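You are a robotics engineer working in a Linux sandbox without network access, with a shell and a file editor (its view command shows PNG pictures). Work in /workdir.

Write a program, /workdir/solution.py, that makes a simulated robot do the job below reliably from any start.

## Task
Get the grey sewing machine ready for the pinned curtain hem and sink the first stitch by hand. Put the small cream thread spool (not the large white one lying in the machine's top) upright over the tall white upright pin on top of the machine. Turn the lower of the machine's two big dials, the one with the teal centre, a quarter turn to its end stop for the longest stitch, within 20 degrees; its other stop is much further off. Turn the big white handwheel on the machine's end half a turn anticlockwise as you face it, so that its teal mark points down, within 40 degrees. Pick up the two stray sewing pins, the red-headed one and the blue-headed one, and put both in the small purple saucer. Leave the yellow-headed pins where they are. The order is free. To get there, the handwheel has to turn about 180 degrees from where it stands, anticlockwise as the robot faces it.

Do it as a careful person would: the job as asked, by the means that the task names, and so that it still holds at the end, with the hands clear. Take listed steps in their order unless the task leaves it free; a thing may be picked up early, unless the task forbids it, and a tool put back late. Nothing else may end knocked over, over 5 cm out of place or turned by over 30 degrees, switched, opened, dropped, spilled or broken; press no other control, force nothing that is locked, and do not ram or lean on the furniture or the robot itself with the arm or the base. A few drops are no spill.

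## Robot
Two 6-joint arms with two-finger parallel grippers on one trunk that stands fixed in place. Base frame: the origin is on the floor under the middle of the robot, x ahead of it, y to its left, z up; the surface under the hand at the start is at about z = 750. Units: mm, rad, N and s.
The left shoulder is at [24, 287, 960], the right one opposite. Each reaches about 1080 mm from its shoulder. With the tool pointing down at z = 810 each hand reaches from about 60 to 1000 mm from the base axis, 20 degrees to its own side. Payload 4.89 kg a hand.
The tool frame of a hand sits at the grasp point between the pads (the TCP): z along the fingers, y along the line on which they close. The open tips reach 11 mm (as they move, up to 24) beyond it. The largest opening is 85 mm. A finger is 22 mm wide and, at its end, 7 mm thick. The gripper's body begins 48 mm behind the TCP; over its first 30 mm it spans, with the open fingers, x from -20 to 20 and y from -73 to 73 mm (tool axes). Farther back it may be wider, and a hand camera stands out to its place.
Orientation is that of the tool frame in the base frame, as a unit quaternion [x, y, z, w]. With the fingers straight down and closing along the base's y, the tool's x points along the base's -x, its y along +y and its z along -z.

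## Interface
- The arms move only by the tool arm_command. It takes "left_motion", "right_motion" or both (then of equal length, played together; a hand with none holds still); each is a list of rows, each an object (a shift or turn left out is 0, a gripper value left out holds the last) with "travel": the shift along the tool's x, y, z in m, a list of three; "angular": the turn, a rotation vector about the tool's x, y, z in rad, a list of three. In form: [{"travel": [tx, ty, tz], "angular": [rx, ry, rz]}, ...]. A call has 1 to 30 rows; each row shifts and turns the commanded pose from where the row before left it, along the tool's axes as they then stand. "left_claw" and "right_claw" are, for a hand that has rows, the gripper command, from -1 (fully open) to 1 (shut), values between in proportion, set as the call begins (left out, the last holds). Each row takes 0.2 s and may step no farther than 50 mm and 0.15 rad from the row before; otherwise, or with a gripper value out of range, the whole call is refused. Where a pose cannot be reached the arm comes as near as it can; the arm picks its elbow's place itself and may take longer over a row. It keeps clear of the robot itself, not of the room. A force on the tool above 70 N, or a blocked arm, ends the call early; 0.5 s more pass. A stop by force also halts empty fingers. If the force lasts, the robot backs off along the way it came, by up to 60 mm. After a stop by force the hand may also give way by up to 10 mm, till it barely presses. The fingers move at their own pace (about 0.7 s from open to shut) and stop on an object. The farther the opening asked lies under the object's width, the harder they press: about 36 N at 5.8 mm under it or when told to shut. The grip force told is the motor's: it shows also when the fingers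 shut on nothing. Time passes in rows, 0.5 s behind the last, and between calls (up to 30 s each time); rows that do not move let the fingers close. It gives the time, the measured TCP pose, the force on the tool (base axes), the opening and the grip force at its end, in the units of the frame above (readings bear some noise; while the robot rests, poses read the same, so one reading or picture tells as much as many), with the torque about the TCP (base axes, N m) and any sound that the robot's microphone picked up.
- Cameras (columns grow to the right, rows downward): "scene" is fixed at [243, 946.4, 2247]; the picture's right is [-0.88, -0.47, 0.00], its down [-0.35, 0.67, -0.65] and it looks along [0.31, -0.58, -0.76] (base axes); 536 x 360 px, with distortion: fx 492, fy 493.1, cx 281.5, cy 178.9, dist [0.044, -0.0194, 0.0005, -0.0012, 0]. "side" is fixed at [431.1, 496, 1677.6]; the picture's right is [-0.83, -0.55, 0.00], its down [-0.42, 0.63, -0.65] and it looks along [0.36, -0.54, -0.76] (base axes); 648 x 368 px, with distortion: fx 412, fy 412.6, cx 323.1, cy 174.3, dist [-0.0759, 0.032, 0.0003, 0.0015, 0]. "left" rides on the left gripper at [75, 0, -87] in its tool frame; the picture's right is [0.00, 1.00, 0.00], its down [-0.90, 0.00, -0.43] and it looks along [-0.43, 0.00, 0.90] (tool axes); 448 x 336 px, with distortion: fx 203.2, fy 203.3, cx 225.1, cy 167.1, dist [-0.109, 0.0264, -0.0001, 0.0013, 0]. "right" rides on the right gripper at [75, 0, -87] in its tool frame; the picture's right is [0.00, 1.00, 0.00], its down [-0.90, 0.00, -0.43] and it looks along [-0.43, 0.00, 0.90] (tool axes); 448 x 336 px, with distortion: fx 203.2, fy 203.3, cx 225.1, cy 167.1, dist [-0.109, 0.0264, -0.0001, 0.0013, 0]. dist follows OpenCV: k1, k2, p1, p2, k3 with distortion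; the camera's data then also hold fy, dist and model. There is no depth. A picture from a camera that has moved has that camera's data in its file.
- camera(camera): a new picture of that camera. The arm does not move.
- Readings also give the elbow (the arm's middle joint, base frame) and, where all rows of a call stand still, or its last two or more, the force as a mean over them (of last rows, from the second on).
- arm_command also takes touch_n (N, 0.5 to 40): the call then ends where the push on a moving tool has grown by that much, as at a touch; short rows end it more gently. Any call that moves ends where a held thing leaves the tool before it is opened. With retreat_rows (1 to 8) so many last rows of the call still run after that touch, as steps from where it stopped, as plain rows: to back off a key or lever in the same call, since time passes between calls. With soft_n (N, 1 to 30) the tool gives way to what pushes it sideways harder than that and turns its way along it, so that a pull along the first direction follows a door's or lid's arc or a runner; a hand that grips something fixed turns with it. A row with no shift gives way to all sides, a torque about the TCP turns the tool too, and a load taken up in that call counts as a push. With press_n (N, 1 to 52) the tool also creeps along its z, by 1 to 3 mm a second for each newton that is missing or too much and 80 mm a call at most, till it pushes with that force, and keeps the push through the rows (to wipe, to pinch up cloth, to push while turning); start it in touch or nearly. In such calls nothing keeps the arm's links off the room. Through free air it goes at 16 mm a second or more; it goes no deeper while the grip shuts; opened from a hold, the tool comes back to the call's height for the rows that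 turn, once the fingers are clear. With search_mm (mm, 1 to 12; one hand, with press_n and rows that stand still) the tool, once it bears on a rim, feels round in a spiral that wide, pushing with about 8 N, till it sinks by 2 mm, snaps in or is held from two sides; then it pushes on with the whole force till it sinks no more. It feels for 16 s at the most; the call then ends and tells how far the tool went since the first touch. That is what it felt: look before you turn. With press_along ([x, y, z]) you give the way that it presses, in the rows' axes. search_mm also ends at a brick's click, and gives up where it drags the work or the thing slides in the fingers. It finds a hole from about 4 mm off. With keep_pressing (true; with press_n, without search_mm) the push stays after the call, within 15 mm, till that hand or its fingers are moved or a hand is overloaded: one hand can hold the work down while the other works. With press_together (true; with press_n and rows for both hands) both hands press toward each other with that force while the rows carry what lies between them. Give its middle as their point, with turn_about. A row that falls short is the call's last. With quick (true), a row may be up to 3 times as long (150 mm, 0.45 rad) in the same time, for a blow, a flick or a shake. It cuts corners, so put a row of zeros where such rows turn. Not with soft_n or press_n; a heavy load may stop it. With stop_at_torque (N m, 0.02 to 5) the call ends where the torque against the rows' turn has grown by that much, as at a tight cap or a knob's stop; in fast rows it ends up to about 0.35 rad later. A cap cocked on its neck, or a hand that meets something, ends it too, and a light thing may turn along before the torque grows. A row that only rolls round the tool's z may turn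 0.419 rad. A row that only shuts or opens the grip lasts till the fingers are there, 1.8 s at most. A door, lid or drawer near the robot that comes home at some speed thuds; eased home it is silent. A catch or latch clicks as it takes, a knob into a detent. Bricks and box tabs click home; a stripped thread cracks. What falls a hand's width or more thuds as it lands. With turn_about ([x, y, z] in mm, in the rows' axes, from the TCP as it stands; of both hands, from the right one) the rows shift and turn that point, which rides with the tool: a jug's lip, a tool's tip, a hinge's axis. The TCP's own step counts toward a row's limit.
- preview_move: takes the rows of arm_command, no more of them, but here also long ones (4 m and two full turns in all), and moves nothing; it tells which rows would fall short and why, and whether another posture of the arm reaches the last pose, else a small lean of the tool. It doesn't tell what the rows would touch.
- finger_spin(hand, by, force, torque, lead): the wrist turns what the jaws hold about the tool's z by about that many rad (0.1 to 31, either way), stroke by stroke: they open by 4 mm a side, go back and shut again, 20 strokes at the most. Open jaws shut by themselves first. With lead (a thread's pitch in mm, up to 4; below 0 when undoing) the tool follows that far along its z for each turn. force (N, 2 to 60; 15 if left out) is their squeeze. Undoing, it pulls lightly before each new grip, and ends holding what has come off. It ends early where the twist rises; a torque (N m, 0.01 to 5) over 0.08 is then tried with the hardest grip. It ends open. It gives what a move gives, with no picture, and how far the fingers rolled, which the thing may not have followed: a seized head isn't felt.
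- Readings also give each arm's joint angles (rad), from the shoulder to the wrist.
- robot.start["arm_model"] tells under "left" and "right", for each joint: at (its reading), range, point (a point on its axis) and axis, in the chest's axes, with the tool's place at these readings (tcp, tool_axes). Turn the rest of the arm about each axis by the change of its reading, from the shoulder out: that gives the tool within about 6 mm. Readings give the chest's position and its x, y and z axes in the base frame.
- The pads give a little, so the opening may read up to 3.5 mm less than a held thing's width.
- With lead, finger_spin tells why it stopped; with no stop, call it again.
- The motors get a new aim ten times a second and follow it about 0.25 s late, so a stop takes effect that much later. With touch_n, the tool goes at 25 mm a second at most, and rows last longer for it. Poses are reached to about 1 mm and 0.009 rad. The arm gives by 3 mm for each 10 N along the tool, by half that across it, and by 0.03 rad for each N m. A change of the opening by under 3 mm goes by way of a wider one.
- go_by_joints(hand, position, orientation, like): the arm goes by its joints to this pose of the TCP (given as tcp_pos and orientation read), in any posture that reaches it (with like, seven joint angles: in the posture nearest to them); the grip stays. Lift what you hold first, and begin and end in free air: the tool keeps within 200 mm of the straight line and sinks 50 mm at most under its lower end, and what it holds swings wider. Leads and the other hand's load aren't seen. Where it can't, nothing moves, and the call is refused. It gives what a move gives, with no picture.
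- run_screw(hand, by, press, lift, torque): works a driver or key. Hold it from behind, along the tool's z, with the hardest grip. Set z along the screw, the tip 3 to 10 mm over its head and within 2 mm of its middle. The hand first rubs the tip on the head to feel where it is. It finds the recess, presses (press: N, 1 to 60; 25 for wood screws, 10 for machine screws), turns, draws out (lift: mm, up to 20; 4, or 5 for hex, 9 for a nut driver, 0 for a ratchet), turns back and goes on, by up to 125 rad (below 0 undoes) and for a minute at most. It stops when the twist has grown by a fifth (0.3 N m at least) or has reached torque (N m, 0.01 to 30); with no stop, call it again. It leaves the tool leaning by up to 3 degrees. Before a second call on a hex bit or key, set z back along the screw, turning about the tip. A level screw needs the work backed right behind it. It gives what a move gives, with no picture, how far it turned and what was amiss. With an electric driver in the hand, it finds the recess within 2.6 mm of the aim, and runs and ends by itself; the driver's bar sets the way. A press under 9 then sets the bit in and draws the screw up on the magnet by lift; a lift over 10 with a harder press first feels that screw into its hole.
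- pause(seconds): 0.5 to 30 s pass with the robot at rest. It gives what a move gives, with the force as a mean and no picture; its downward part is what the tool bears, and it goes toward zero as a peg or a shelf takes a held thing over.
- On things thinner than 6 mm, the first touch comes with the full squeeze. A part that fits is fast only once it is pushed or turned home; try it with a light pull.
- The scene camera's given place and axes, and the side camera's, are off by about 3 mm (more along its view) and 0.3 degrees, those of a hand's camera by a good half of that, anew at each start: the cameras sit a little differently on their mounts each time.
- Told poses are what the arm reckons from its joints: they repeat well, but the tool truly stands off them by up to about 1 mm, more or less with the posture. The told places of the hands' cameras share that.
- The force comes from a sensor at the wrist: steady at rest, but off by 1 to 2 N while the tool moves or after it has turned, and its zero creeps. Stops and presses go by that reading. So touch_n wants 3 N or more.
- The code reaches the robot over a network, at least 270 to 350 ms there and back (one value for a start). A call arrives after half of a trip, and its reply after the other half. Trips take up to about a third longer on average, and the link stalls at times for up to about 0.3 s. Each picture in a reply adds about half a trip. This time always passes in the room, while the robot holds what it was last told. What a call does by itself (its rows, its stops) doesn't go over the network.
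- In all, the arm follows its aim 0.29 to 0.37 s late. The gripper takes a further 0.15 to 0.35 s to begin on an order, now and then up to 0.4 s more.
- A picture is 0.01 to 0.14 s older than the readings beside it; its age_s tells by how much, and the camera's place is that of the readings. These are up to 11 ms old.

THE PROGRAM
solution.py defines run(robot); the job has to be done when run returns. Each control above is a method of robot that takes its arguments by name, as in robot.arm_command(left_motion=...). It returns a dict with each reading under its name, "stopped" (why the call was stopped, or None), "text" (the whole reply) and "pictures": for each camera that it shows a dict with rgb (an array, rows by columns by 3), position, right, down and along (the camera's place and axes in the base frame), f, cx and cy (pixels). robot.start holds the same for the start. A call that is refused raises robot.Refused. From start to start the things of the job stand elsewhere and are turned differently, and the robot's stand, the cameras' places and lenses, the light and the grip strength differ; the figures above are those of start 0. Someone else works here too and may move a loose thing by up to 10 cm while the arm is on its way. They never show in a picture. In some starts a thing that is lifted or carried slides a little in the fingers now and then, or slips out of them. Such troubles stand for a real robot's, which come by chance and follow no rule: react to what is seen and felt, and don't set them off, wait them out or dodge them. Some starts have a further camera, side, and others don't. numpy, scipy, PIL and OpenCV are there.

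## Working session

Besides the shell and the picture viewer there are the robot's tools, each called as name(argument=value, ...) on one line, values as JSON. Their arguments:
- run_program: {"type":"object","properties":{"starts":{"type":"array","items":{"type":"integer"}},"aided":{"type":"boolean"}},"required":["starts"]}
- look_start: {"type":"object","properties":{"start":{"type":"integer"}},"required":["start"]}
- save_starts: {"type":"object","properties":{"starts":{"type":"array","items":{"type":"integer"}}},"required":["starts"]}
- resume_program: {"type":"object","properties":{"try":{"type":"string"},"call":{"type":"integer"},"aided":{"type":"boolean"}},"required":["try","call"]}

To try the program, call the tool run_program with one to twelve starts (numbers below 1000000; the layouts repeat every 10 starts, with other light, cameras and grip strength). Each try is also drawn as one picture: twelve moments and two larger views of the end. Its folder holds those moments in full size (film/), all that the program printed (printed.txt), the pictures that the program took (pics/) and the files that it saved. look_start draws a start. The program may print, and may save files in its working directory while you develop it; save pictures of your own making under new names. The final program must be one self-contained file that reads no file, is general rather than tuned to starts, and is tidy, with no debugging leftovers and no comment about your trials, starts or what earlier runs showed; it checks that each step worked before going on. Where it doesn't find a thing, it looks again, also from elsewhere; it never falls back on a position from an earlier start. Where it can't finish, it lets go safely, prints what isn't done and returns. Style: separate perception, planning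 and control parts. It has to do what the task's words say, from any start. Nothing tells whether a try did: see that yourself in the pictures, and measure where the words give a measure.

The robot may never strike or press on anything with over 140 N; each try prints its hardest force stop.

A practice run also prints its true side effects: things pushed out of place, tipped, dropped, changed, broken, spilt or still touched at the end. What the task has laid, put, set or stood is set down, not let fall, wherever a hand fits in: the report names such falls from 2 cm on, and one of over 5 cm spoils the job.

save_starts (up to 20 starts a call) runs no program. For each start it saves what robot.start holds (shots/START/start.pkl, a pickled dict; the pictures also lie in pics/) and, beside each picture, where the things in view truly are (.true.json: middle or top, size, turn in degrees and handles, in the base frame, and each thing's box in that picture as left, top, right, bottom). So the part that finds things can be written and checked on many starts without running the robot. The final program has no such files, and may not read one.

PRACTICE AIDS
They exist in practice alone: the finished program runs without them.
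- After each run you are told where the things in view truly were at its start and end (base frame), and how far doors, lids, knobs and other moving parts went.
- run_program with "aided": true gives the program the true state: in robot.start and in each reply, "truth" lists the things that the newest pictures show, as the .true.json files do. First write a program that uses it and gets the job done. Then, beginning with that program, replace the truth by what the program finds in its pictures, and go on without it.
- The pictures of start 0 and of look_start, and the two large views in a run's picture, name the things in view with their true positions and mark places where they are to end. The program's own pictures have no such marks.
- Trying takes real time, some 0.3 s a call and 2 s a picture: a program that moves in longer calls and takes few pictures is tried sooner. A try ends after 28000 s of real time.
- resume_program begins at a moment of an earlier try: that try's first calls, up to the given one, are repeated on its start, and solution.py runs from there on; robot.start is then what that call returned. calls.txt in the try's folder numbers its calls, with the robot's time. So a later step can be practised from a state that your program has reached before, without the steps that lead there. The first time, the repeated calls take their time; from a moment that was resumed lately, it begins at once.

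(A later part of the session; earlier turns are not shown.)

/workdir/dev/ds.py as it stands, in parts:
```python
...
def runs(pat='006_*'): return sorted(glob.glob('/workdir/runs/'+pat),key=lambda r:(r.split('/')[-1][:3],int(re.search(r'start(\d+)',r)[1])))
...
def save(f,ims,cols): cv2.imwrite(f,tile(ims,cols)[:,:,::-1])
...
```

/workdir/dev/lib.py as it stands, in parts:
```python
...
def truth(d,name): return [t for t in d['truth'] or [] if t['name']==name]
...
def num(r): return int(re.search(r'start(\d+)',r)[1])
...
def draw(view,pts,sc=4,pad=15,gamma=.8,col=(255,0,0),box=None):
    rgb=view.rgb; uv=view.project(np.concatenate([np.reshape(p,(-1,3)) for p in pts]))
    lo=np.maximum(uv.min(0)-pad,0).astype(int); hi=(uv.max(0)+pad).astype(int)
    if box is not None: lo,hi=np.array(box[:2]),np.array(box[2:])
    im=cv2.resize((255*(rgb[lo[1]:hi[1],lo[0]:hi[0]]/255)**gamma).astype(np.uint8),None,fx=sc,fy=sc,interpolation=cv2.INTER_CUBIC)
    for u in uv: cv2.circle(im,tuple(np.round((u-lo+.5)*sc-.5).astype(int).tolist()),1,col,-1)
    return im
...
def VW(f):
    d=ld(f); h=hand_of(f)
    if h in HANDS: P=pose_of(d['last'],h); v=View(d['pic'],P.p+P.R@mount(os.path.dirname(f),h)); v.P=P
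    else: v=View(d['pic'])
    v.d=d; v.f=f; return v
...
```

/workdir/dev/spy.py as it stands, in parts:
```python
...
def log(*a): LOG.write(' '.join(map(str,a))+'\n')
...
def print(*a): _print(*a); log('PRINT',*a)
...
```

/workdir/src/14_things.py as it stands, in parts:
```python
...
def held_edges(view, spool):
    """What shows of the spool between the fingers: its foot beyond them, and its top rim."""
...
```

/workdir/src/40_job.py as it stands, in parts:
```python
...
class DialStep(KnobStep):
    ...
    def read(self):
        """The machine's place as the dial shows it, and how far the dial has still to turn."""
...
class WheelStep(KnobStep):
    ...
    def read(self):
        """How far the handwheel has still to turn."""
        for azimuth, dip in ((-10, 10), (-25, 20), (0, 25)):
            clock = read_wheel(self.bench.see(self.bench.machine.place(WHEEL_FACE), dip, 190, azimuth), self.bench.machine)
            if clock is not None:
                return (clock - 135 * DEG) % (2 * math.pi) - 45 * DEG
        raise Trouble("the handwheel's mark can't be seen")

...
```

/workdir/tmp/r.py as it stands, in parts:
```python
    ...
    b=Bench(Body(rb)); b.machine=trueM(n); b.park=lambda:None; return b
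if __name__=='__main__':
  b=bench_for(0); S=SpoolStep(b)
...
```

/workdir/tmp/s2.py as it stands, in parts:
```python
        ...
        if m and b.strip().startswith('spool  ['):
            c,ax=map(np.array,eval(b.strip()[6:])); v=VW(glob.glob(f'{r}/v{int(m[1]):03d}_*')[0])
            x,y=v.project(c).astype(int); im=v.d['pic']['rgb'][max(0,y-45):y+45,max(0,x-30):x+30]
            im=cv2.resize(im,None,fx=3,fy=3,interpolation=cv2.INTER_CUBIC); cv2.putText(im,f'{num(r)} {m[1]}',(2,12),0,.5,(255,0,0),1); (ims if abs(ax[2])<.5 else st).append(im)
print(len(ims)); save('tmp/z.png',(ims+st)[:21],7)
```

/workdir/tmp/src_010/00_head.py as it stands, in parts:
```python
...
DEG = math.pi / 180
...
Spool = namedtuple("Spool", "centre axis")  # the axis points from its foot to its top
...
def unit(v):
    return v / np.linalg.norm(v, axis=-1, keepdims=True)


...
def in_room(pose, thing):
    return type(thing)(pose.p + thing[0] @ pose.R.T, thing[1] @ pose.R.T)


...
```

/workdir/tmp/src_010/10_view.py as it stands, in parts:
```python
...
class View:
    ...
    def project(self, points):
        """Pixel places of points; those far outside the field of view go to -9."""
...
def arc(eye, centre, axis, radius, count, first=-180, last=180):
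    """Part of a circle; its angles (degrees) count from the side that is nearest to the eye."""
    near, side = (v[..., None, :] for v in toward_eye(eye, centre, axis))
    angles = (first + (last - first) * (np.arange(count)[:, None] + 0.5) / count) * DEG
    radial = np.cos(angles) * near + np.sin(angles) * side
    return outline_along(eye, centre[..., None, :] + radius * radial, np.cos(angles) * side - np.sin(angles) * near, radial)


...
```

run_program(starts=[20,21,22,23,28,29,31,32], aided=true)

```text
start 20: the program ran to its end; ended at 410 s after 181 calls; force stops 0; side effects: none; picture: runs/012_start20/film.png
truly, at the start (base frame, mm): thread spool middle [826.0, 1.0, 778.0], turned 138.0 degrees; upright spool pin top [822.0, -282.0, 1038.0], turned 170.0 degrees; stitch length dial middle [873.0, -191.0, 883.0], turned to 150.0 degrees (shut 0.0, open 240.0); handwheel middle [778.0, -239.0, 976.0], turned to 0.0 degrees (shut 0.0, open 360.0); small saucer middle [727.0, 45.0, 757.0], turned 98.0 degrees
truly, at the end (base frame, mm): thread spool middle [821.0, -282.0, 1066.0], turned -112.0 degrees; upright spool pin top [822.0, -282.0, 1038.0], turned 170.0 degrees; stitch length dial middle [873.0, -191.0, 883.0], turned to 150.0 degrees (shut 0.0, open 240.0); handwheel middle [778.0, -239.0, 976.0], turned to -0.0 degrees (shut 0.0, open 360.0); small saucer middle [739.0, 29.0, 757.0], turned 96.0 degrees; winder spindle middle [828.0, -234.0, 1043.0], turned to 0.0 degrees (shut 0.0, open 360.0); bobbin winder middle [828.0, -234.0, 1034.0], slid to 0.0 (shut 0.0, open 7.0); stitch width wheel middle [871.0, -236.0, 1022.0], turned to 50.0 degrees (shut 0.0, open 100.0); stitch dial middle [865.0, -190.0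, 978.0], turned to 0.0 degrees (shut 0.0, open 180.0); large thread spool middle [912.0, -302.0, 1037.0], turned -100.0 degrees; needle position wheel middle [980.0, -256.0, 1022.0], turned to 50.0 degrees (shut 0.0, open 100.0); speed slider middle [992.0, -220.0, 962.0], slid to 22.0 (shut 0.0, open 44.0); thread tension wheel middle [1037.0, -266.0, 1022.0], turned to 50.0 degrees (shut 0.0, open 100.0); sewing machine middle [969.0, -259.0, 922.0], turned 170.0 degrees; reverse lever middle [1066.0, -227.0, 982.0], slid to -0.0 (shut 0.0, open 13.0); power switch middle [790.0, -274.0, 819.0], turned to 14.0 degrees (shut -14.0, open 14.0)
truly, parts that move: stitch length dial turns from 0 (shut) to 240 (open) degrees: 150 at the start, 150 to 150 on the way, 150 at the end; handwheel turns from 0 (shut) to 360 (open) degrees: 0 at the start, 0 to 0 on the way, -0 at the end; monitor power button slides from 0 (shut) to 2 (open) mm: -0 at the start, -0 to -0 on the way, -0 at the end; winder spindle turns from 0 (shut) to 360 (open) degrees: -0 at the start, -0 to -0 on the way, 0 at the end; stitch dial turns from 0 (shut) to 180 (open) degrees: 0 at the start, 0 to 0 on the way, 0 at the end; stitch width wheel turns from 0 (shut) to 100 (open) degrees: 50 at the start, 50 to 50 on the way, 50 at the end; needle position wheel turns from 0 (shut) to 100 (open) degrees: 50 at the start, 50 to 50 on the way, 50 at the end; thread tension wheel turns from 0 (shut) to 100 (open) degrees: 50 at the start, 50 to 50 on the way, 50 at the end

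start 21: the program ran to its end; ended at 437 s after 193 calls; force stops 0; side effects: none; picture: runs/012_start21/film.png
truly, at the start (base frame, mm): thread spool middle [681.0, 14.0, 778.0], turned 91.0 degrees; upright spool pin top [722.0, -382.0, 1038.0], turned 170.0 degrees; stitch length dial middle [773.0, -291.0, 883.0], turned to 150.0 degrees (shut 0.0, open 240.0); handwheel middle [678.0, -339.0, 976.0], turned to 0.0 degrees (shut 0.0, open 360.0); small saucer middle [598.0, 104.0, 757.0], turned 163.0 degrees; monitor middle [485.0, -530.0, 962.0], turned 90.0 degrees; winder spindle middle [729.0, -333.0, 1043.0], turned to -0.0 degrees (shut 0.0, open 360.0)
truly, at the end (base frame, mm): thread spool middle [721.0, -382.0, 1066.0], turned 107.0 degrees; upright spool pin top [722.0, -382.0, 1038.0], turned 170.0 degrees; stitch length dial middle [773.0, -291.0, 883.0], turned to 150.0 degrees (shut 0.0, open 240.0); handwheel middle [678.0, -339.0, 976.0], turned to 0.0 degrees (shut 0.0, open 360.0); loose pin middle [804.0, 153.0, 751.0], turned -140.0 degrees; small saucer middle [590.0, 105.0, 757.0], turned 165.0 degrees; loose pin middle [705.0, 104.0, 751.0], turned 24.0 degrees; winder spindle middle [729.0, -333.0, 1043.0], turned to -0.0 degrees (shut 0.0, open 360.0); bobbin winder middle [729.0, -333.0, 1034.0], slid to 0.0 (shut 0.0, open 7.0); stitch width wheel middle [771.0, -336.0, 1022.0], turned to 50.0 degrees (shut 0.0, open 100.0); large thread spool middle [812.0, -401.0, 1037.0], turned -100.0 degrees; stitch dial middle [765.0, -289.0, 978.0], turned to 0.0 degrees (shut 0.0, open 180.0); needle position wheel middle [880.0, -356.0, 1022.0], turned to 50.0 degrees (shut 0.0, open 100.0); speed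 slider middle [892.0, -319.0, 962.0], slid to 22.0 (shut 0.0, open 44.0); thread tension wheel middle [937.0, -366.0, 1022.0], turned to 50.0 degrees (shut 0.0, open 100.0); sewing machine middle [869.0, -358.0, 922.0], turned 170.0 degrees
truly, parts that move: stitch length dial turns from 0 (shut) to 240 (open) degrees: 150 at the start, 150 to 150 on the way, 150 at the end; handwheel turns from 0 (shut) to 360 (open) degrees: 0 at the start, 0 to 0 on the way, 0 at the end; winder spindle turns from 0 (shut) to 360 (open) degrees: -0 at the start, -0 to -0 on the way, -0 at the end; stitch dial turns from 0 (shut) to 180 (open) degrees: 0 at the start, 0 to 0 on the way, 0 at the end; stitch width wheel turns from 0 (shut) to 100 (open) degrees: 50 at the start, 50 to 50 on the way, 50 at the end; power switch turns from -14 (shut) to 14 (open) degrees: 14 at the start, 14 to 14 on the way, 14 at the end; needle position wheel turns from 0 (shut) to 100 (open) degrees: 50 at the start, 50 to 50 on the way, 50 at the end; thread tension wheel turns from 0 (shut) to 100 (open) degrees: 50 at the start, 50 to 50 on the way, 50 at the end

start 22: the program ran to its end; ended at 397 s after 170 calls; force stops 0; side effects: none; picture: runs/012_start22/film.png
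truly, at the start (base frame, mm): thread spool middle [851.0, 134.0, 778.0], turned -130.0 degrees; upright spool pin top [772.0, -332.0, 1038.0], turned 170.0 degrees; stitch length dial middle [823.0, -241.0, 883.0], turned to 150.0 degrees (shut 0.0, open 240.0); handwheel middle [728.0, -289.0, 976.0], turned to 0.0 degrees (shut 0.0, open 360.0); small saucer middle [942.0, 225.0, 757.0], turned 69.0 degrees; monitor middle [535.0, -480.0, 962.0], turned 90.0 degrees; winder spindle middle [778.0, -284.0, 1043.0], turned to -0.0 degrees (shut 0.0, open 360.0); monitor power button middle [365.0, -445.0, 888.0], slid to -0.0 (shut 0.0, open 2.0); stitch width wheel middle [821.0, -286.0, 1022.0], turned to 50.0 degrees (shut 0.0, open 100.0); stitch dial middle [815.0, -240.0, 978.0], turned to 0.0 degrees (shut 0.0, open 180.0); large thread spool middle [862.0, -352.0, 1037.0], turned -100.0 degrees
truly, at the end (base frame, mm): thread spool middle [772.0, -332.0, 1066.0], turned -64.0 degrees; upright spool pin top [772.0, -332.0, 1038.0], turned 170.0 degrees; stitch length dial middle [823.0, -241.0, 883.0], turned to 150.0 degrees (shut 0.0, open 240.0); handwheel middle [728.0, -289.0, 976.0], turned to -0.0 degrees (shut 0.0, open 360.0); loose pin middle [832.0, 225.0, 751.0], turned 148.0 degrees; small saucer middle [937.0, 240.0, 757.0], turned 73.0 degrees; loose pin middle [714.0, 146.0, 751.0], turned -177.0 degrees; winder spindle middle [778.0, -284.0, 1043.0], turned to 0.0 degrees (shut 0.0, open 360.0); bobbin winder middle [778.0, -284.0, 1034.0], slid to 0.0 (shut 0.0, open 7.0); stitch width wheel middle [821.0, -286.0, 1022.0], turned to 50.0 degrees (shut 0.0, open 100.0); large thread spool middle [862.0, -352.0, 1037.0], turned -100.0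 degrees; stitch dial middle [815.0, -240.0, 978.0], turned to 0.0 degrees (shut 0.0, open 180.0); needle position wheel middle [930.0, -306.0, 1022.0], turned to 50.0 degrees (shut 0.0, open 100.0); speed slider middle [942.0, -270.0, 962.0], slid to 22.0 (shut 0.0, open 44.0); thread tension wheel middle [987.0, -316.0, 1022.0], turned to 50.0 degrees (shut 0.0, open 100.0); sewing machine middle [919.0, -309.0, 922.0], turned 170.0 degrees
truly, parts that move: stitch length dial turns from 0 (shut) to 240 (open) degrees: 150 at the start, 150 to 150 on the way, 150 at the end; handwheel turns from 0 (shut) to 360 (open) degrees: 0 at the start, 0 to 0 on the way, -0 at the end; winder spindle turns from 0 (shut) to 360 (open) degrees: -0 at the start, -0 to -0 on the way, 0 at the end; monitor power button slides from 0 (shut) to 2 (open) mm: -0 at the start, -0 to -0 on the way, -0 at the end; stitch width wheel turns from 0 (shut) to 100 (open) degrees: 50 at the start, 50 to 50 on the way, 50 at the end; stitch dial turns from 0 (shut) to 180 (open) degrees: 0 at the start, 0 to 0 on the way, 0 at the end; needle position wheel turns from 0 (shut) to 100 (open) degrees: 50 at the start, 50 to 50 on the way, 50 at the end; thread tension wheel turns from 0 (shut) to 100 (open) degrees: 50 at the start, 50 to 50 on the way, 50 at the end

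start 23: the program ran to its end; ended at 282 s after 124 calls; force stops 0; side effects: saucer was pushed out of place; picture: runs/012_start23/film.png
truly, at the start (base frame, mm): thread spool middle [850.0, -10.0, 778.0], turned -89.0 degrees; upright spool pin top [822.0, -282.0, 1038.0], turned 170.0 degrees; stitch length dial middle [873.0, -191.0, 883.0], turned to 150.0 degrees (shut 0.0, open 240.0); handwheel middle [778.0, -239.0, 976.0], turned to 0.0 degrees (shut 0.0, open 360.0); small saucer middle [771.0, 67.0, 757.0], turned -150.0 degrees; monitor middle [585.0, -430.0, 962.0], turned 90.0 degrees; monitor power button middle [415.0, -395.0, 888.0], slid to -0.0 (shut 0.0, open 2.0)
truly, at the end (base frame, mm): thread spool middle [821.0, -282.0, 1066.0], turned -148.0 degrees; upright spool pin top [822.0, -282.0, 1038.0], turned 170.0 degrees; stitch length dial middle [873.0, -191.0, 883.0], turned to 150.0 degrees (shut 0.0, open 240.0); handwheel middle [778.0, -239.0, 976.0], turned to -0.0 degrees (shut 0.0, open 360.0); small saucer middle [715.0, 74.0, 757.0], turned -144.0 degrees; winder spindle middle [828.0, -234.0, 1043.0], turned to 0.0 degrees (shut 0.0, open 360.0); bobbin winder middle [828.0, -234.0, 1034.0], slid to 0.0 (shut 0.0, open 7.0); stitch width wheel middle [871.0, -236.0, 1022.0], turned to 50.0 degrees (shut 0.0, open 100.0); large thread spool middle [912.0, -302.0, 1037.0], turned -100.0 degrees; stitch dial middle [865.0, -190.0, 978.0], turned to 0.0 degrees (shut 0.0, open 180.0); needle position wheel middle [980.0, -256.0, 1022.0], turned to 50.0 degrees (shut 0.0, open 100.0); speed slider middle [992.0, -220.0, 962.0], slid to 22.0 (shut 0.0, open 44.0); thread tension wheel middle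 [1037.0, -266.0, 1022.0], turned to 50.0 degrees (shut 0.0, open 100.0); sewing machine middle [969.0, -259.0, 922.0], turned 170.0 degrees; reverse lever middle [1066.0, -227.0, 982.0], slid to -0.0 (shut 0.0, open 13.0); monitor middle [585.0, -430.0, 962.0], turned 90.0 degrees
truly, parts that move: stitch length dial turns from 0 (shut) to 240 (open) degrees: 150 at the start, 150 to 150 on the way, 150 at the end; handwheel turns from 0 (shut) to 360 (open) degrees: 0 at the start, 0 to 0 on the way, -0 at the end; monitor power button slides from 0 (shut) to 2 (open) mm: -0 at the start, -0 to -0 on the way, -0 at the end; stitch dial turns from 0 (shut) to 180 (open) degrees: 0 at the start, 0 to 0 on the way, 0 at the end; stitch width wheel turns from 0 (shut) to 100 (open) degrees: 50 at the start, 50 to 50 on the way, 50 at the end; needle position wheel turns from 0 (shut) to 100 (open) degrees: 50 at the start, 50 to 50 on the way, 50 at the end; thread tension wheel turns from 0 (shut) to 100 (open) degrees: 50 at the start, 50 to 50 on the way, 50 at the end; reverse lever slides from 0 (shut) to 13 (open) mm: -0 at the start, -0 to -0 on the way, -0 at the end

start 28: the program ran to its end; ended at 408 s after 177 calls; force stops 0; side effects: none; picture: runs/012_start28/film.png
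truly, at the start (base frame, mm): thread spool middle [831.0, -44.0, 778.0], turned -77.0 degrees; upright spool pin top [772.0, -332.0, 1038.0], turned 170.0 degrees; stitch length dial middle [823.0, -241.0, 883.0], turned to 150.0 degrees (shut 0.0, open 240.0); handwheel middle [728.0, -289.0, 976.0], turned to 0.0 degrees (shut 0.0, open 360.0); small saucer middle [745.0, 46.0, 757.0], turned -84.0 degrees; monitor middle [535.0, -480.0, 962.0], turned 90.0 degrees; winder spindle middle [778.0, -284.0, 1043.0], turned to -0.0 degrees (shut 0.0, open 360.0); monitor power button middle [365.0, -445.0, 888.0], slid to -0.0 (shut 0.0, open 2.0)
truly, at the end (base frame, mm): thread spool middle [772.0, -333.0, 1066.0], turned 44.0 degrees; upright spool pin top [772.0, -332.0, 1038.0], turned 170.0 degrees; stitch length dial middle [823.0, -241.0, 883.0], turned to 150.0 degrees (shut 0.0, open 240.0); handwheel middle [728.0, -289.0, 976.0], turned to 0.0 degrees (shut 0.0, open 360.0); small saucer middle [710.0, -37.0, 757.0], turned -88.0 degrees; loose pin middle [694.0, 157.0, 751.0], turned 86.0 degrees; winder spindle middle [778.0, -284.0, 1043.0], turned to -0.0 degrees (shut 0.0, open 360.0); bobbin winder middle [778.0, -284.0, 1034.0], slid to 0.0 (shut 0.0, open 7.0); stitch width wheel middle [821.0, -286.0, 1022.0], turned to 50.0 degrees (shut 0.0, open 100.0); large thread spool middle [862.0, -352.0, 1037.0], turned -100.0 degrees; stitch dial middle [815.0, -240.0, 978.0], turned to 0.0 degrees (shut 0.0, open 180.0); needle position wheel middle [930.0, -306.0, 1022.0], turned to 50.0 degrees (shut 0.0, open 100.0); speed slider middle [942.0, -270.0, 962.0], slid to 22.0 (shut 0.0, open 44.0); thread tension wheel middle [987.0, -316.0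, 1022.0], turned to 50.0 degrees (shut 0.0, open 100.0); sewing machine middle [919.0, -309.0, 922.0], turned 170.0 degrees; reverse lever middle [1016.0, -277.0, 982.0], slid to -0.0 (shut 0.0, open 13.0)
truly, parts that move: stitch length dial turns from 0 (shut) to 240 (open) degrees: 150 at the start, 150 to 150 on the way, 150 at the end; handwheel turns from 0 (shut) to 360 (open) degrees: 0 at the start, 0 to 0 on the way, 0 at the end; winder spindle turns from 0 (shut) to 360 (open) degrees: -0 at the start, -0 to -0 on the way, -0 at the end; monitor power button slides from 0 (shut) to 2 (open) mm: -0 at the start, -0 to -0 on the way, -0 at the end; stitch dial turns from 0 (shut) to 180 (open) degrees: 0 at the start, 0 to 0 on the way, 0 at the end; stitch width wheel turns from 0 (shut) to 100 (open) degrees: 50 at the start, 50 to 50 on the way, 50 at the end; needle position wheel turns from 0 (shut) to 100 (open) degrees: 50 at the start, 50 to 50 on the way, 50 at the end; thread tension wheel turns from 0 (shut) to 100 (open) degrees: 50 at the start, 50 to 50 on the way, 50 at the end

start 29: the program crashed; ended at 381 s after 169 calls; force stops 0; side effects: spool cream tipped; picture: runs/012_start29/film.png
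truly, at the start (base frame, mm): thread spool middle [716.0, 179.0, 778.0], turned 138.0 degrees; upright spool pin top [822.0, -332.0, 1038.0], turned 170.0 degrees; stitch length dial middle [873.0, -241.0, 883.0], turned to 150.0 degrees (shut 0.0, open 240.0); handwheel middle [778.0, -289.0, 976.0], turned to 0.0 degrees (shut 0.0, open 360.0); small saucer middle [921.0, 132.0, 757.0], turned -158.0 degrees
truly, at the end (base frame, mm): thread spool middle [859.0, -21.0, 765.0], turned -148.0 degrees; upright spool pin top [822.0, -332.0, 1038.0], turned 170.0 degrees; stitch length dial middle [873.0, -241.0, 883.0], turned to 150.0 degrees (shut 0.0, open 240.0); handwheel middle [778.0, -289.0, 976.0], turned to -0.0 degrees (shut 0.0, open 360.0); loose pin middle [836.0, 92.0, 751.0], turned 111.0 degrees; small saucer middle [906.0, 118.0, 757.0], turned -156.0 degrees; loose pin middle [775.0, 146.0, 751.0], turned 149.0 degrees; remote button one middle [673.0, -223.0, 766.0], slid to -0.0 (shut 0.0, open 2.0); pin dish middle [695.0, 265.0, 759.0], turned 90.0 degrees; remote back button middle [684.0, -237.0, 766.0], slid to -0.0 (shut 0.0, open 2.0); remote button two middle [659.0, -234.0, 766.0], slid to -0.0 (shut 0.0, open 2.0); remote control middle [675.0, -240.0, 759.0], turned -142.0 degrees; remote next button middle [670.0, -248.0, 766.0], slid to -0.0 (shut 0.0, open 2.0); red clip jaw middle [798.0, 278.0, 759.0], turned to -0.0 degrees (shut 0.0, open 32.0); remote ok button middle [694.0, -264.0, 766.0], slid to -0.0 (shut 0.0, open 2.0); remote power button middle [716.0, -278.0, 766.0], slid to -0.0 (shut 0.0, open 2.0)
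truly, parts that move: stitch length dial turns from 0 (shut) to 240 (open) degrees: 150 at the start, 150 to 150 on the way, 150 at the end; handwheel turns from 0 (shut) to 360 (open) degrees: 0 at the start, 0 to 0 on the way, -0 at the end; stitch dial turns from 0 (shut) to 180 (open) degrees: 0 at the start, 0 to 0 on the way, 0 at the end; stitch width wheel turns from 0 (shut) to 100 (open) degrees: 50 at the start, 50 to 50 on the way, 50 at the end; power switch turns from -14 (shut) to 14 (open) degrees: 14 at the start, 14 to 14 on the way, 14 at the end; needle position wheel turns from 0 (shut) to 100 (open) degrees: 50 at the start, 50 to 50 on the way, 50 at the end; thread tension wheel turns from 0 (shut) to 100 (open) degrees: 50 at the start, 50 to 50 on the way, 50 at the end; winder spindle turns from 0 (shut) to 360 (open) degrees: -0 at the start, -0 to -0 on the way, -0 at the end
Traceback (most recent call last):
  File "solution.py", line 1488, in run
    try: _run(Spy(robot))
         ~~~~^^^^^^^^^^^^
  File "solution.py", line 1563, in _run
    S.fetch(); S.thread_on(); log('ONPOST',spool_on_post(body.look(),M))
    ~~~~~~~^^
  File "solution.py", line 1175, in fetch
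    self.put_down()
    ~~~~~~~~~~~~~^^
  File "solution.py", line 1503, in put_down
    def put_down(): pd(); known['axis']=bench.seen['spool'].axis; known['c']=bench.seen['spool'].centre
                    ~~^^
  File "solution.py", line 1257, in put_down
    bench.go(near)
    ~~~~~~~~^^^^^^
  File "solution.py", line 1064, in go
    self.go_posture(self.body.arms[self.body.hand].joints([pose])[0], width)
    ~~~~~~~~~~~~~~~^^^^^^^^^^^^^^^^^^^^^^^^^^^^^^^^^^^^^^^^^^^^^^^^^^^^^^^^^
  File "solution.py", line 1061, in go_posture
    body.along(route, width)
    ~~~~~~~~~~^^^^^^^^^^^^^^
  File "solution.py", line 1026, in along
    self.move(poses, width)
    ~~~~~~~~~^^^^^^^^^^^^^^
  File "solution.py", line 991, in move
    stopped = self.follow(poses, width)
  File "solution.py", line 984, in follow
    raise Trouble("it slipped from the fingers")
<run_path>.Trouble: it slipped from the fingers

start 31: the program ran to its end; ended at 412 s after 177 calls; force stops 0; side effects: none; picture: runs/012_start31/film.png
truly, at the start (base frame, mm): thread spool middle [681.0, 14.0, 778.0], turned 91.0 degrees; upright spool pin top [722.0, -382.0, 1038.0], turned 170.0 degrees; stitch length dial middle [773.0, -291.0, 883.0], turned to 150.0 degrees (shut 0.0, open 240.0); handwheel middle [678.0, -339.0, 976.0], turned to 0.0 degrees (shut 0.0, open 360.0); small saucer middle [598.0, 104.0, 757.0], turned 163.0 degrees; winder spindle middle [728.0, -334.0, 1043.0], turned to -0.0 degrees (shut 0.0, open 360.0); monitor middle [485.0, -530.0, 962.0], turned 90.0 degrees
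truly, at the end (base frame, mm): thread spool middle [722.0, -382.0, 1066.0], turned -164.0 degrees; upright spool pin top [722.0, -382.0, 1038.0], turned 170.0 degrees; stitch length dial middle [773.0, -291.0, 883.0], turned to 150.0 degrees (shut 0.0, open 240.0); handwheel middle [678.0, -339.0, 976.0], turned to -0.0 degrees (shut 0.0, open 360.0); small saucer middle [597.0, 109.0, 757.0], turned 165.0 degrees; loose pin middle [705.0, 103.0, 751.0], turned 24.0 degrees; winder spindle middle [728.0, -334.0, 1043.0], turned to 0.0 degrees (shut 0.0, open 360.0); bobbin winder middle [728.0, -334.0, 1034.0], slid to 0.0 (shut 0.0, open 7.0); stitch width wheel middle [771.0, -336.0, 1022.0], turned to 50.0 degrees (shut 0.0, open 100.0); large thread spool middle [812.0, -402.0, 1037.0], turned -100.0 degrees; stitch dial middle [765.0, -290.0, 978.0], turned to 0.0 degrees (shut 0.0, open 180.0); needle position wheel middle [880.0, -356.0, 1022.0], turned to 50.0 degrees (shut 0.0, open 100.0); speed slider middle [892.0, -320.0, 962.0], slid to 22.0 (shut 0.0, open 44.0); thread tension wheel middle [937.0, -366.0, 1022.0], turned to 50.0 degrees (shut 0.0, open 100.0); sewing machine middle [869.0, -359.0, 922.0], turned 170.0 degrees; reverse lever middle [966.0, -327.0, 982.0], slid to -0.0 (shut 0.0, open 13.0)
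truly, parts that move: stitch length dial turns from 0 (shut) to 240 (open) degrees: 150 at the start, 150 to 150 on the way, 150 at the end; handwheel turns from 0 (shut) to 360 (open) degrees: 0 at the start, 0 to 0 on the way, -0 at the end; winder spindle turns from 0 (shut) to 360 (open) degrees: -0 at the start, -0 to -0 on the way, 0 at the end; stitch dial turns from 0 (shut) to 180 (open) degrees: 0 at the start, 0 to 0 on the way, 0 at the end; stitch width wheel turns from 0 (shut) to 100 (open) degrees: 50 at the start, 50 to 50 on the way, 50 at the end; needle position wheel turns from 0 (shut) to 100 (open) degrees: 50 at the start, 50 to 50 on the way, 50 at the end; speed slider slides from 0 (shut) to 44 (open) mm: 22 at the start, 22 to 22 on the way, 22 at the end; thread tension wheel turns from 0 (shut) to 100 (open) degrees: 50 at the start, 50 to 50 on the way, 50 at the end

start 32: the program ran to its end; ended at 340 s after 150 calls; force stops 0; side effects: none; picture: runs/012_start32/film.png
truly, at the start (base frame, mm): thread spool middle [851.0, 134.0, 778.0], turned -130.0 degrees; upright spool pin top [772.0, -332.0, 1038.0], turned 170.0 degrees; stitch length dial middle [823.0, -241.0, 883.0], turned to 150.0 degrees (shut 0.0, open 240.0); handwheel middle [728.0, -289.0, 976.0], turned to 0.0 degrees (shut 0.0, open 360.0); small saucer middle [942.0, 225.0, 757.0], turned 69.0 degrees
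truly, at the end (base frame, mm): thread spool middle [771.0, -332.0, 1066.0], turned -64.0 degrees; upright spool pin top [772.0, -332.0, 1038.0], turned 170.0 degrees; stitch length dial middle [823.0, -241.0, 883.0], turned to 150.0 degrees (shut 0.0, open 240.0); handwheel middle [728.0, -289.0, 976.0], turned to -0.0 degrees (shut 0.0, open 360.0); small saucer middle [955.0, 209.0, 757.0], turned 66.0 degrees; winder spindle middle [778.0, -284.0, 1043.0], turned to -0.0 degrees (shut 0.0, open 360.0); stitch width wheel middle [821.0, -286.0, 1022.0], turned to 50.0 degrees (shut 0.0, open 100.0); large thread spool middle [862.0, -352.0, 1037.0], turned -100.0 degrees; stitch dial middle [815.0, -240.0, 978.0], turned to 0.0 degrees (shut 0.0, open 180.0); needle position wheel middle [930.0, -306.0, 1022.0], turned to 50.0 degrees (shut 0.0, open 100.0); speed slider middle [942.0, -270.0, 962.0], slid to 22.0 (shut 0.0, open 44.0); thread tension wheel middle [987.0, -316.0, 1022.0], turned to 50.0 degrees (shut 0.0, open 100.0); sewing machine middle [919.0, -309.0, 922.0], turned 170.0 degrees; reverse lever middle [1016.0, -277.0, 982.0], slid to -0.0 (shut 0.0, open 13.0); presser foot lever middle [968.0, -351.0, 910.0], turned to 0.0 degrees (shut 0.0, open 70.0); power switch middle [740.0, -324.0, 819.0], turned to 14.0 degrees (shut -14.0, open 14.0)
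truly, parts that move: stitch length dial turns from 0 (shut) to 240 (open) degrees: 150 at the start, 150 to 150 on the way, 150 at the end; handwheel turns from 0 (shut) to 360 (open) degrees: 0 at the start, 0 to 0 on the way, -0 at the end; winder spindle turns from 0 (shut) to 360 (open) degrees: -0 at the start, -0 to -0 on the way, -0 at the end; stitch dial turns from 0 (shut) to 180 (open) degrees: 0 at the start, 0 to 0 on the way, 0 at the end; stitch width wheel turns from 0 (shut) to 100 (open) degrees: 50 at the start, 50 to 50 on the way, 50 at the end; power switch turns from -14 (shut) to 14 (open) degrees: 14 at the start, 14 to 14 on the way, 14 at the end; needle position wheel turns from 0 (shut) to 100 (open) degrees: 50 at the start, 50 to 50 on the way, 50 at the end; speed slider slides from 0 (shut) to 44 (open) mm: 22 at the start, 22 to 22 on the way, 22 at the end
```

```bash
cd /workdir; cat > tmp/t1.py <<'E'
import sys; sys.path.insert(0,'/workdir/dev')
from ds import *
for r in runs('012*'):
    o=[]; last=None; laid=None
    for l in open(r+'/log.txt'):
        m=re.search(r"\('aucer', (\[[^]]*\])",l)
        if m:
            c=np.array(eval(m[1]))
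            if last is not None and np.linalg.norm(c-last)>3: o.append('SAUCER%+d@%s'%(np.linalg.norm(c-last),l.split()[2]))
            last=c
        if l.startswith('LAID'): o.append(l.split()[1]); laid=np.array(eval(l.split(None,2)[2])[0])
        if l.startswith('TRUE') and laid is not None: o[-1]+='(%d)'%np.linalg.norm(np.array(eval(re.search(r'\[.*?\]',l)[0]))-laid) if 0 else ''; o.append('(%d)'%np.linalg.norm(np.array(eval(re.search(r'\[.*?\]',l)[0]))-laid)); laid=None
        if l.startswith(('TROUBLE','NOGOAL','ONPOST')) or 'find_held' in l: o.append('<'+l.strip()+'>')
        if 'take.grip' in l: o.append('w'+l.split(' w ')[1].split()[0][:2])
        if 'press_down' in l: o.append('press')
    print(r[-2:],' '.join(o))
E
python3 tmp/t1.py
```

```text
20 w28 wall (1) w28 hem (3) w28 far (2) w28 hem (3) w28 saucer SAUCER+20@95 (1) w28 hem (5) w28 flip (0) w28 w28 w28 <find_held_spool  [[-2.98, 0.0, 22.77], [-0.69, 0.0, -0.72]]> <find_held_spool  [[-3.59, 0.0, 24.76], [-0.76, 0.0, -0.65]]> press <ONPOST True>
21 w28 <NOGOAL wall> w28 hem (1) w28 far (3) w55 hem (6) w55 saucer (1) w28 hem SAUCER+8@109 (7) w28 flip (2) w28 w28 w28 <find_held_spool  [[-3.25, -0.0, 17.24], [-0.53, -0.0, -0.85]]> press press press press <find_held_spool  [[-3.8, 0.0, 16.21], [-0.67, -0.0, -0.74]]> press press press <find_held_spool  [[-7.29, 0.0, 24.85], [-0.68, -0.0, -0.73]]> <find_held_spool  [[-3.64, 0.0, 15.9], [-0.64, -0.0, -0.77]]> <find_held_spool  [[-3.28, 0.0, 15.02], [-0.65, -0.0, -0.76]]> press press press <ONPOST True>
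22 w28 wall (9) w61 <TROUBLE hem the fingers missed the spool> w28 far (5) w28 <NOGOAL hem> w28 saucer SAUCER+15@86 (1) w56 hem (15) w28 flip (4) w28 w28 w28 <find_held_spool  [[-8.27, 0.0, 29.3], [-0.75, -0.0, -0.66]]> <find_held_spool  [[-3.72, 0.0, 17.56], [-0.65, -0.0, -0.76]]> <find_held_spool  [[-3.37, 0.0, 16.63], [-0.63, -0.0, -0.78]]> <ONPOST True>
23 SAUCER+55@9 w28 <NOGOAL wall> w55 hem (1) w61 <TROUBLE far the fingers missed the spool> w61 <TROUBLE hem the fingers missed the spool> w29 saucer SAUCER+20@73 (2) w28 hem (6) w28 w28 <find_held_spool  [[2.34, -0.0, 10.0], [-0.64, 0.0, -0.76]]> press <ONPOST True>
28 SAUCER+69@9 SAUCER+20@11 w28 <NOGOAL wall> w28 hem (16) w28 end (2) w55 hem (4) w55 saucer (5) w55 hem (8) w55 flip (3) w28 w28 w28 <find_held_spool  [[-4.25, 0.0, 16.87], [-0.63, 0.0, -0.78]]> press press press <ONPOST True>
29 w28 wall (0) w28 hem (23) w28 end (5) w28 hem (16) w28 saucer SAUCER+20@97 (3) w56 hem (5) w56 flip (2) w28 w28 w28
31 w28 <NOGOAL wall> w28 hem (2) w28 far (3) w28 hem (5) w28 saucer (12) w62 <TROUBLE hem the fingers missed the spool> w28 flip SAUCER+6@120 (5) w28 w28 w28 <find_held_spool  [[-3.35, -0.0, 21.24], [-0.66, -0.0, -0.75]]> <find_held_spool  [[-1.98, 0.0, 17.9], [-0.75, -0.0, -0.66]]> press press press <find_held_spool  [[-3.54, 0.0, 21.47], [-0.66, -0.0, -0.75]]> <find_held_spool  [[-3.24, 0.0, 21.46], [-0.66, -0.0, -0.75]]> press <ONPOST True>
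32 w28 wall (0) w28 hem (2) w56 end (15) w61 <TROUBLE hem the fingers missed the spool> w28 saucer SAUCER+18@97 (0) w28 hem (9) w28 w28 <find_held_spool  [[0.43, 0.0, 13.38], [-0.52, 0.0, -0.85]]> press press press <ONPOST True>
```

```bash
cd /workdir; cat > tmp/h1.py <<'E'
import sys; sys.path.insert(0,'/workdir/dev')
from lib import *
def hovers(pat):
  for r in runs(pat):
    L=open(r+'/log.txt').read().split('\n')
    for i,a in enumerate(L):
        m=re.match(r'# \S*hover (\d+)',a)
        if m:
            v=VW(glob.glob(f'{r}/v{int(m[1]):03d}_*')[0]); h=eval(L[i+2].split(None,1)[1]); t=truth(v.d,'thread spool')
            yield r,m[1],v,h and Spool(*map(np.array,h)),(v.P.R.T@(np.array(t[0]['centre'])-v.P.p),t[0].get('tilt')) if t else None
if __name__=='__main__':
  ims=[]
  for r,n,v,h,t in hovers('012*'):
    w=in_room(v.P,h); im=draw(v,[o.points for _,o,_ in held_edges(v,w)],sc=2,box=(170,130,280,290))
    cv2.putText(im,f'{num(r)} {n}',(2,12),0,.5,(255,255,0),1); ims.append(im)
    print(num(r),n,'fit',h.centre.round(1),'lean',round(math.acos(min(1,unit(w.axis)[2]))/DEG),'true',t[0].round(1),t[1],'tool',round(math.acos(-v.P.R[2,2])/DEG))
  save('tmp/z.png',ims[:14],7)
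E
python3 tmp/h1.py
```

```text
20 173 fit [-3.   0.  22.8] lean 6 true [-1.1  0.6 18.1] 11 tool 38
20 175 fit [-3.6  0.  24.8] lean 5 true [-0.7  0.3 18.8] 5 tool 44
21 164 fit [-3.2 -0.  17.2] lean 6 true [-3.6 -0.1 16. ] 0 tool 38
21 173 fit [-3.8  0.  16.2] lean 10 true [-3.8  0.  15.6] 6 tool 32
21 181 fit [-7.3  0.  24.8] lean 1 true [-3.7 -0.6 15.4] 4 tool 42
21 183 fit [-3.6  0.  15.9] lean 3 true [-3.9 -0.4 15.7] 5 tool 43
21 185 fit [-3.3  0.  15. ] lean 1 true [-3.5 -0.6 15.5] 2 tool 40
22 161 fit [-8.3  0.  29.3] lean 11 true [-2.7  0.1 16.8] 1 tool 38
22 163 fit [-3.7  0.  17.6] lean 8 true [-3.5  0.2 17.4] 10 tool 49
22 165 fit [-3.4  0.  16.6] lean 1 true [-3.5 -0.3 17.3] 2 tool 40
23 118 fit [ 2.3 -0.  10. ] lean 5 true [ 1.8  0.4 11. ] 0 tool 45
28 169 fit [-4.2  0.  16.9] lean 1 true [-2.9 -0.4 18. ] 1 tool 38
31 159 fit [-3.4 -0.  21.2] lean 4 true [-2.3  0.6 17.2] 1 tool 45
31 161 fit [-2.   0.  17.9] lean 7 true [-2.5  0.2 17.2] 4 tool 41
31 169 fit [-3.5  0.  21.5] lean 8 true [-1.9  0.8 17.3] 4 tool 49
31 171 fit [-3.2  0.  21.5] lean 0 true [-2.7  0.5 17.3] 4 tool 41
32 142 fit [ 0.4  0.  13.4] lean 2 true [ 1.9  0.2 12.3] 0 tool 30
```

View /workdir/tmp/z.png

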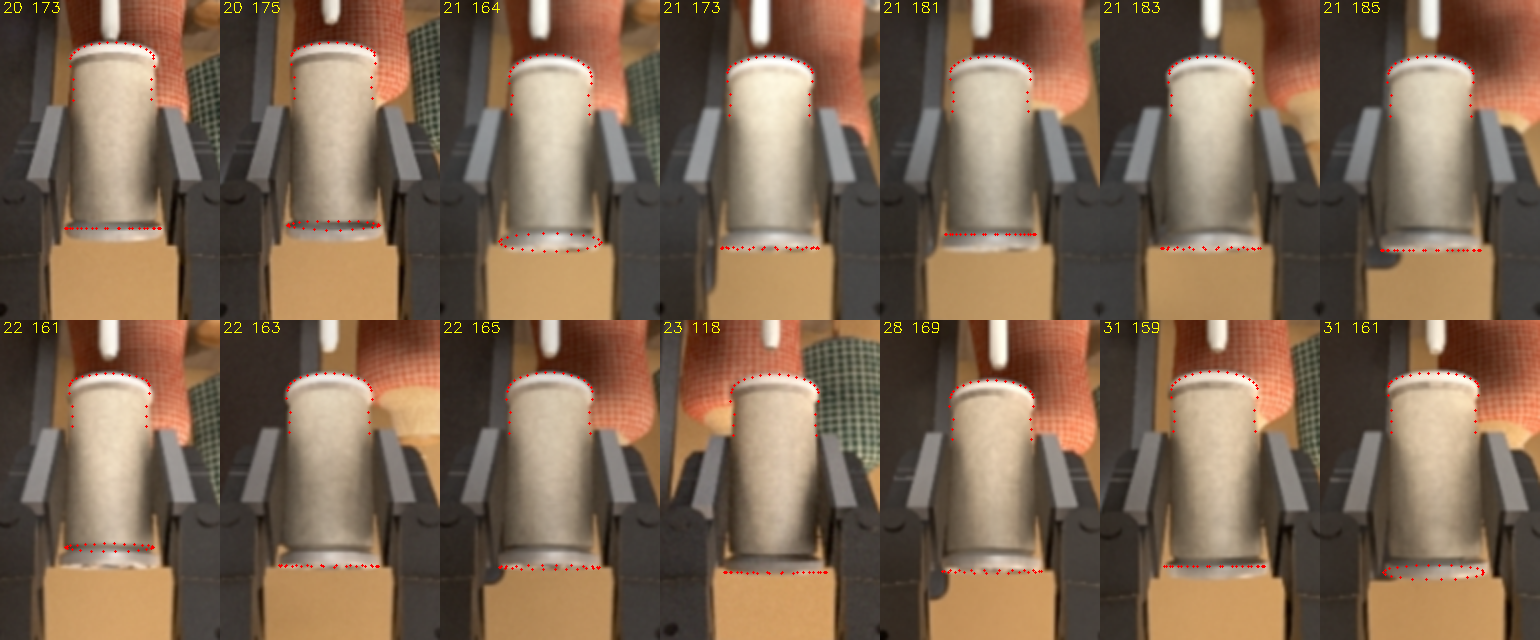

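```bash
cd /workdir; grep -h find_held runs/010_*/log.txt runs/011_*/log.txt | sed 's/ *find_held_spool *//' | tr '\n' ' '; echo; for r in runs/010_* runs/011_*; do echo -n "$(grep -c press_down $r/log.txt) "; done; echo; cat > tmp/h2.py <<'E'
from h1 import *
# mean brightness profile along the spool's near side, by truth
ims=[]
for r,n,v,h,t in list(hovers('011*'))[:4]+[x for x in hovers('012*') if x[4][1]<=1][:4]:
    c=v.P.p+v.P.R@t[0]; e=np.array([arc(v.eye,c+k*Z,Z,14.5,3,-60,60).points for k in(-28,-25,25,28)])
    ims.append(draw(v,[e],sc=4,box=(197,145,250,270)))
save('z.png',ims,8)
E
cd tmp; python3 h2.py
```

```text
[[3.09, 0.0, 10.49], [-0.51, 0.0, -0.86]] [[1.61, 0.0, 13.27], [-0.52, 0.0, -0.86]] [[0.81, 0.0, 12.24], [-0.51, 0.0, -0.86]] [[1.23, 0.0, 12.97], [-0.52, 0.0, -0.85]] [[0.42, 0.0, 13.7], [-0.54, 0.0, -0.84]] [[1.06, 0.0, 14.41], [-0.51, 0.0, -0.86]] [[1.68, 0.0, 11.33], [-0.5, 0.0, -0.86]] [[2.17, -0.0, 11.35], [-0.5, 0.0, -0.87]] [[1.07, 0.0, 12.78], [-0.52, 0.0, -0.86]] [[1.8, 0.0, 10.01], [-0.51, 0.0, -0.86]] [[0.34, 0.0, 12.66], [-0.52, 0.0, -0.86]] [[2.08, 0.0, 12.57], [-0.52, 0.0, -0.86]] [[1.05, 0.0, 12.9], [-0.51, 0.0, -0.86]] [[1.69, 0.0, 12.36], [-0.51, 0.0, -0.86]] [[1.48, 0.0, 13.71], [-0.5, 0.0, -0.87]] [[0.99, 0.0, 12.61], [-0.52, 0.0, -0.86]] [[0.78, 0.0, 12.86], [-0.52, 0.0, -0.85]] [[2.38, 0.0, 13.33], [-0.54, 0.0, -0.84]] [[1.48, 0.0, 12.24], [-0.52, 0.0, -0.85]] [[2.61, 0.0, 12.66], [-0.51, 0.0, -0.86]] [[2.45, 0.0, 12.73], [-0.52, 0.0, -0.86]] 
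3 3 0 0 1 0 0 2 3 0 0 0 0 0 0 3 0 3 0 0 3 0 
```

View /workdir/tmp/z.png

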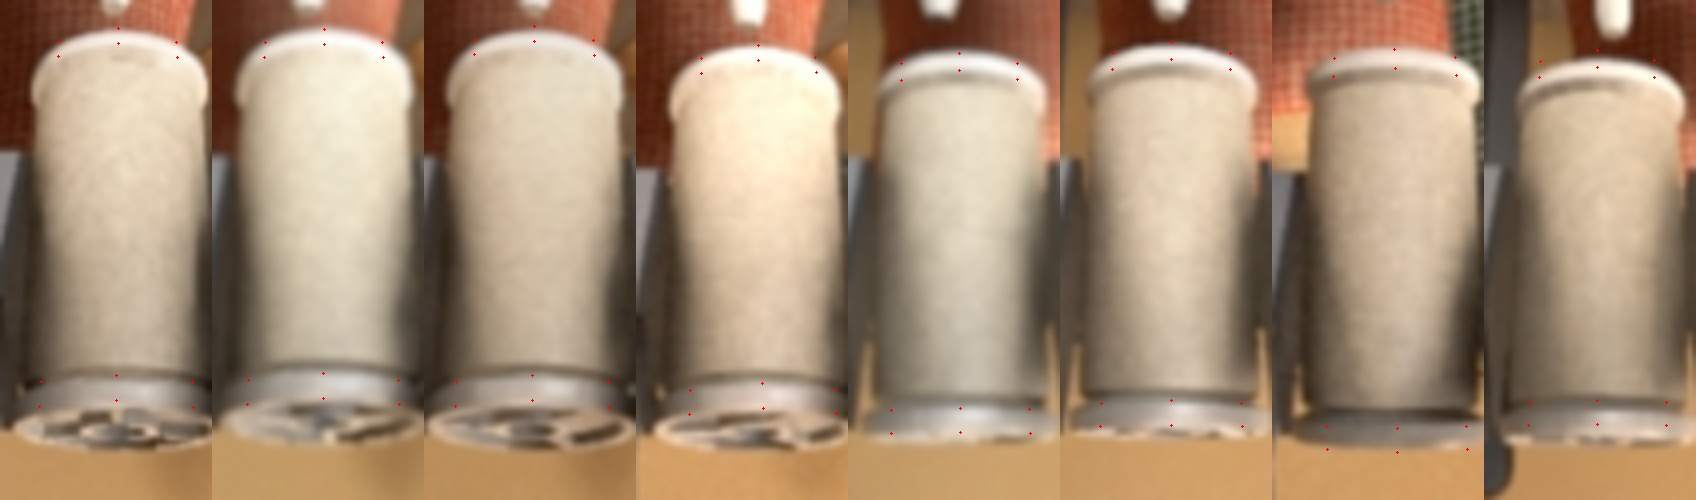

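```bash
cd /workdir; cat > tmp/d1.py <<'E'
import sys; sys.path.insert(0,'/workdir/dev')
from lib import *
def samples(pat='012*'):
  for r in runs(pat):
    L=open(r+'/log.txt').read().split('\n'); kind='start'; pic=None
    for a in L:
        m=re.match(r'# (\S*) (\d+)',a)
        if m: pic=(m[1].replace('_run.',''),glob.glob(f'{r}/v{int(m[2]):03d}_*')[0])
        if a.startswith('LAID'): kind=a.split()[1]
        if a.startswith('TRUE') and pic:
            c,ax=[np.array(eval(x)) for x in re.findall(r'\[.*?\]',a)]
            yield kind,pic[0],pic[1],Spool(c,unit(ax)); pic=None
def crop(v,c,h=40,sc=2):
    x,y=v.project(c).astype(int); im=np.pad(v.d['pic']['rgb'],((h,h),(h,h),(0,0)))[max(y,0):max(y,0)+2*h,max(x,0):max(x,0)+2*h]
    return cv2.resize(im,None,fx=sc,fy=sc,interpolation=cv2.INTER_CUBIC)
if __name__=='__main__':
  ims=[]
  for k,tag,f,s in samples():
    if k=='hem' and ('inspect' in tag or 'far' in tag) and abs(s.axis[2])<.5:
        im=crop(VW(f),s.centre); cv2.putText(im,f'{num(f)} {f.split("/")[-1][1:4]}',(2,12),0,.4,(255,0,0),1); ims.append(im)
  print(len(ims)); save('/workdir/tmp/z.png',ims[::2][:27],9)
E
python3 tmp/d1.py
```

```text
59
```

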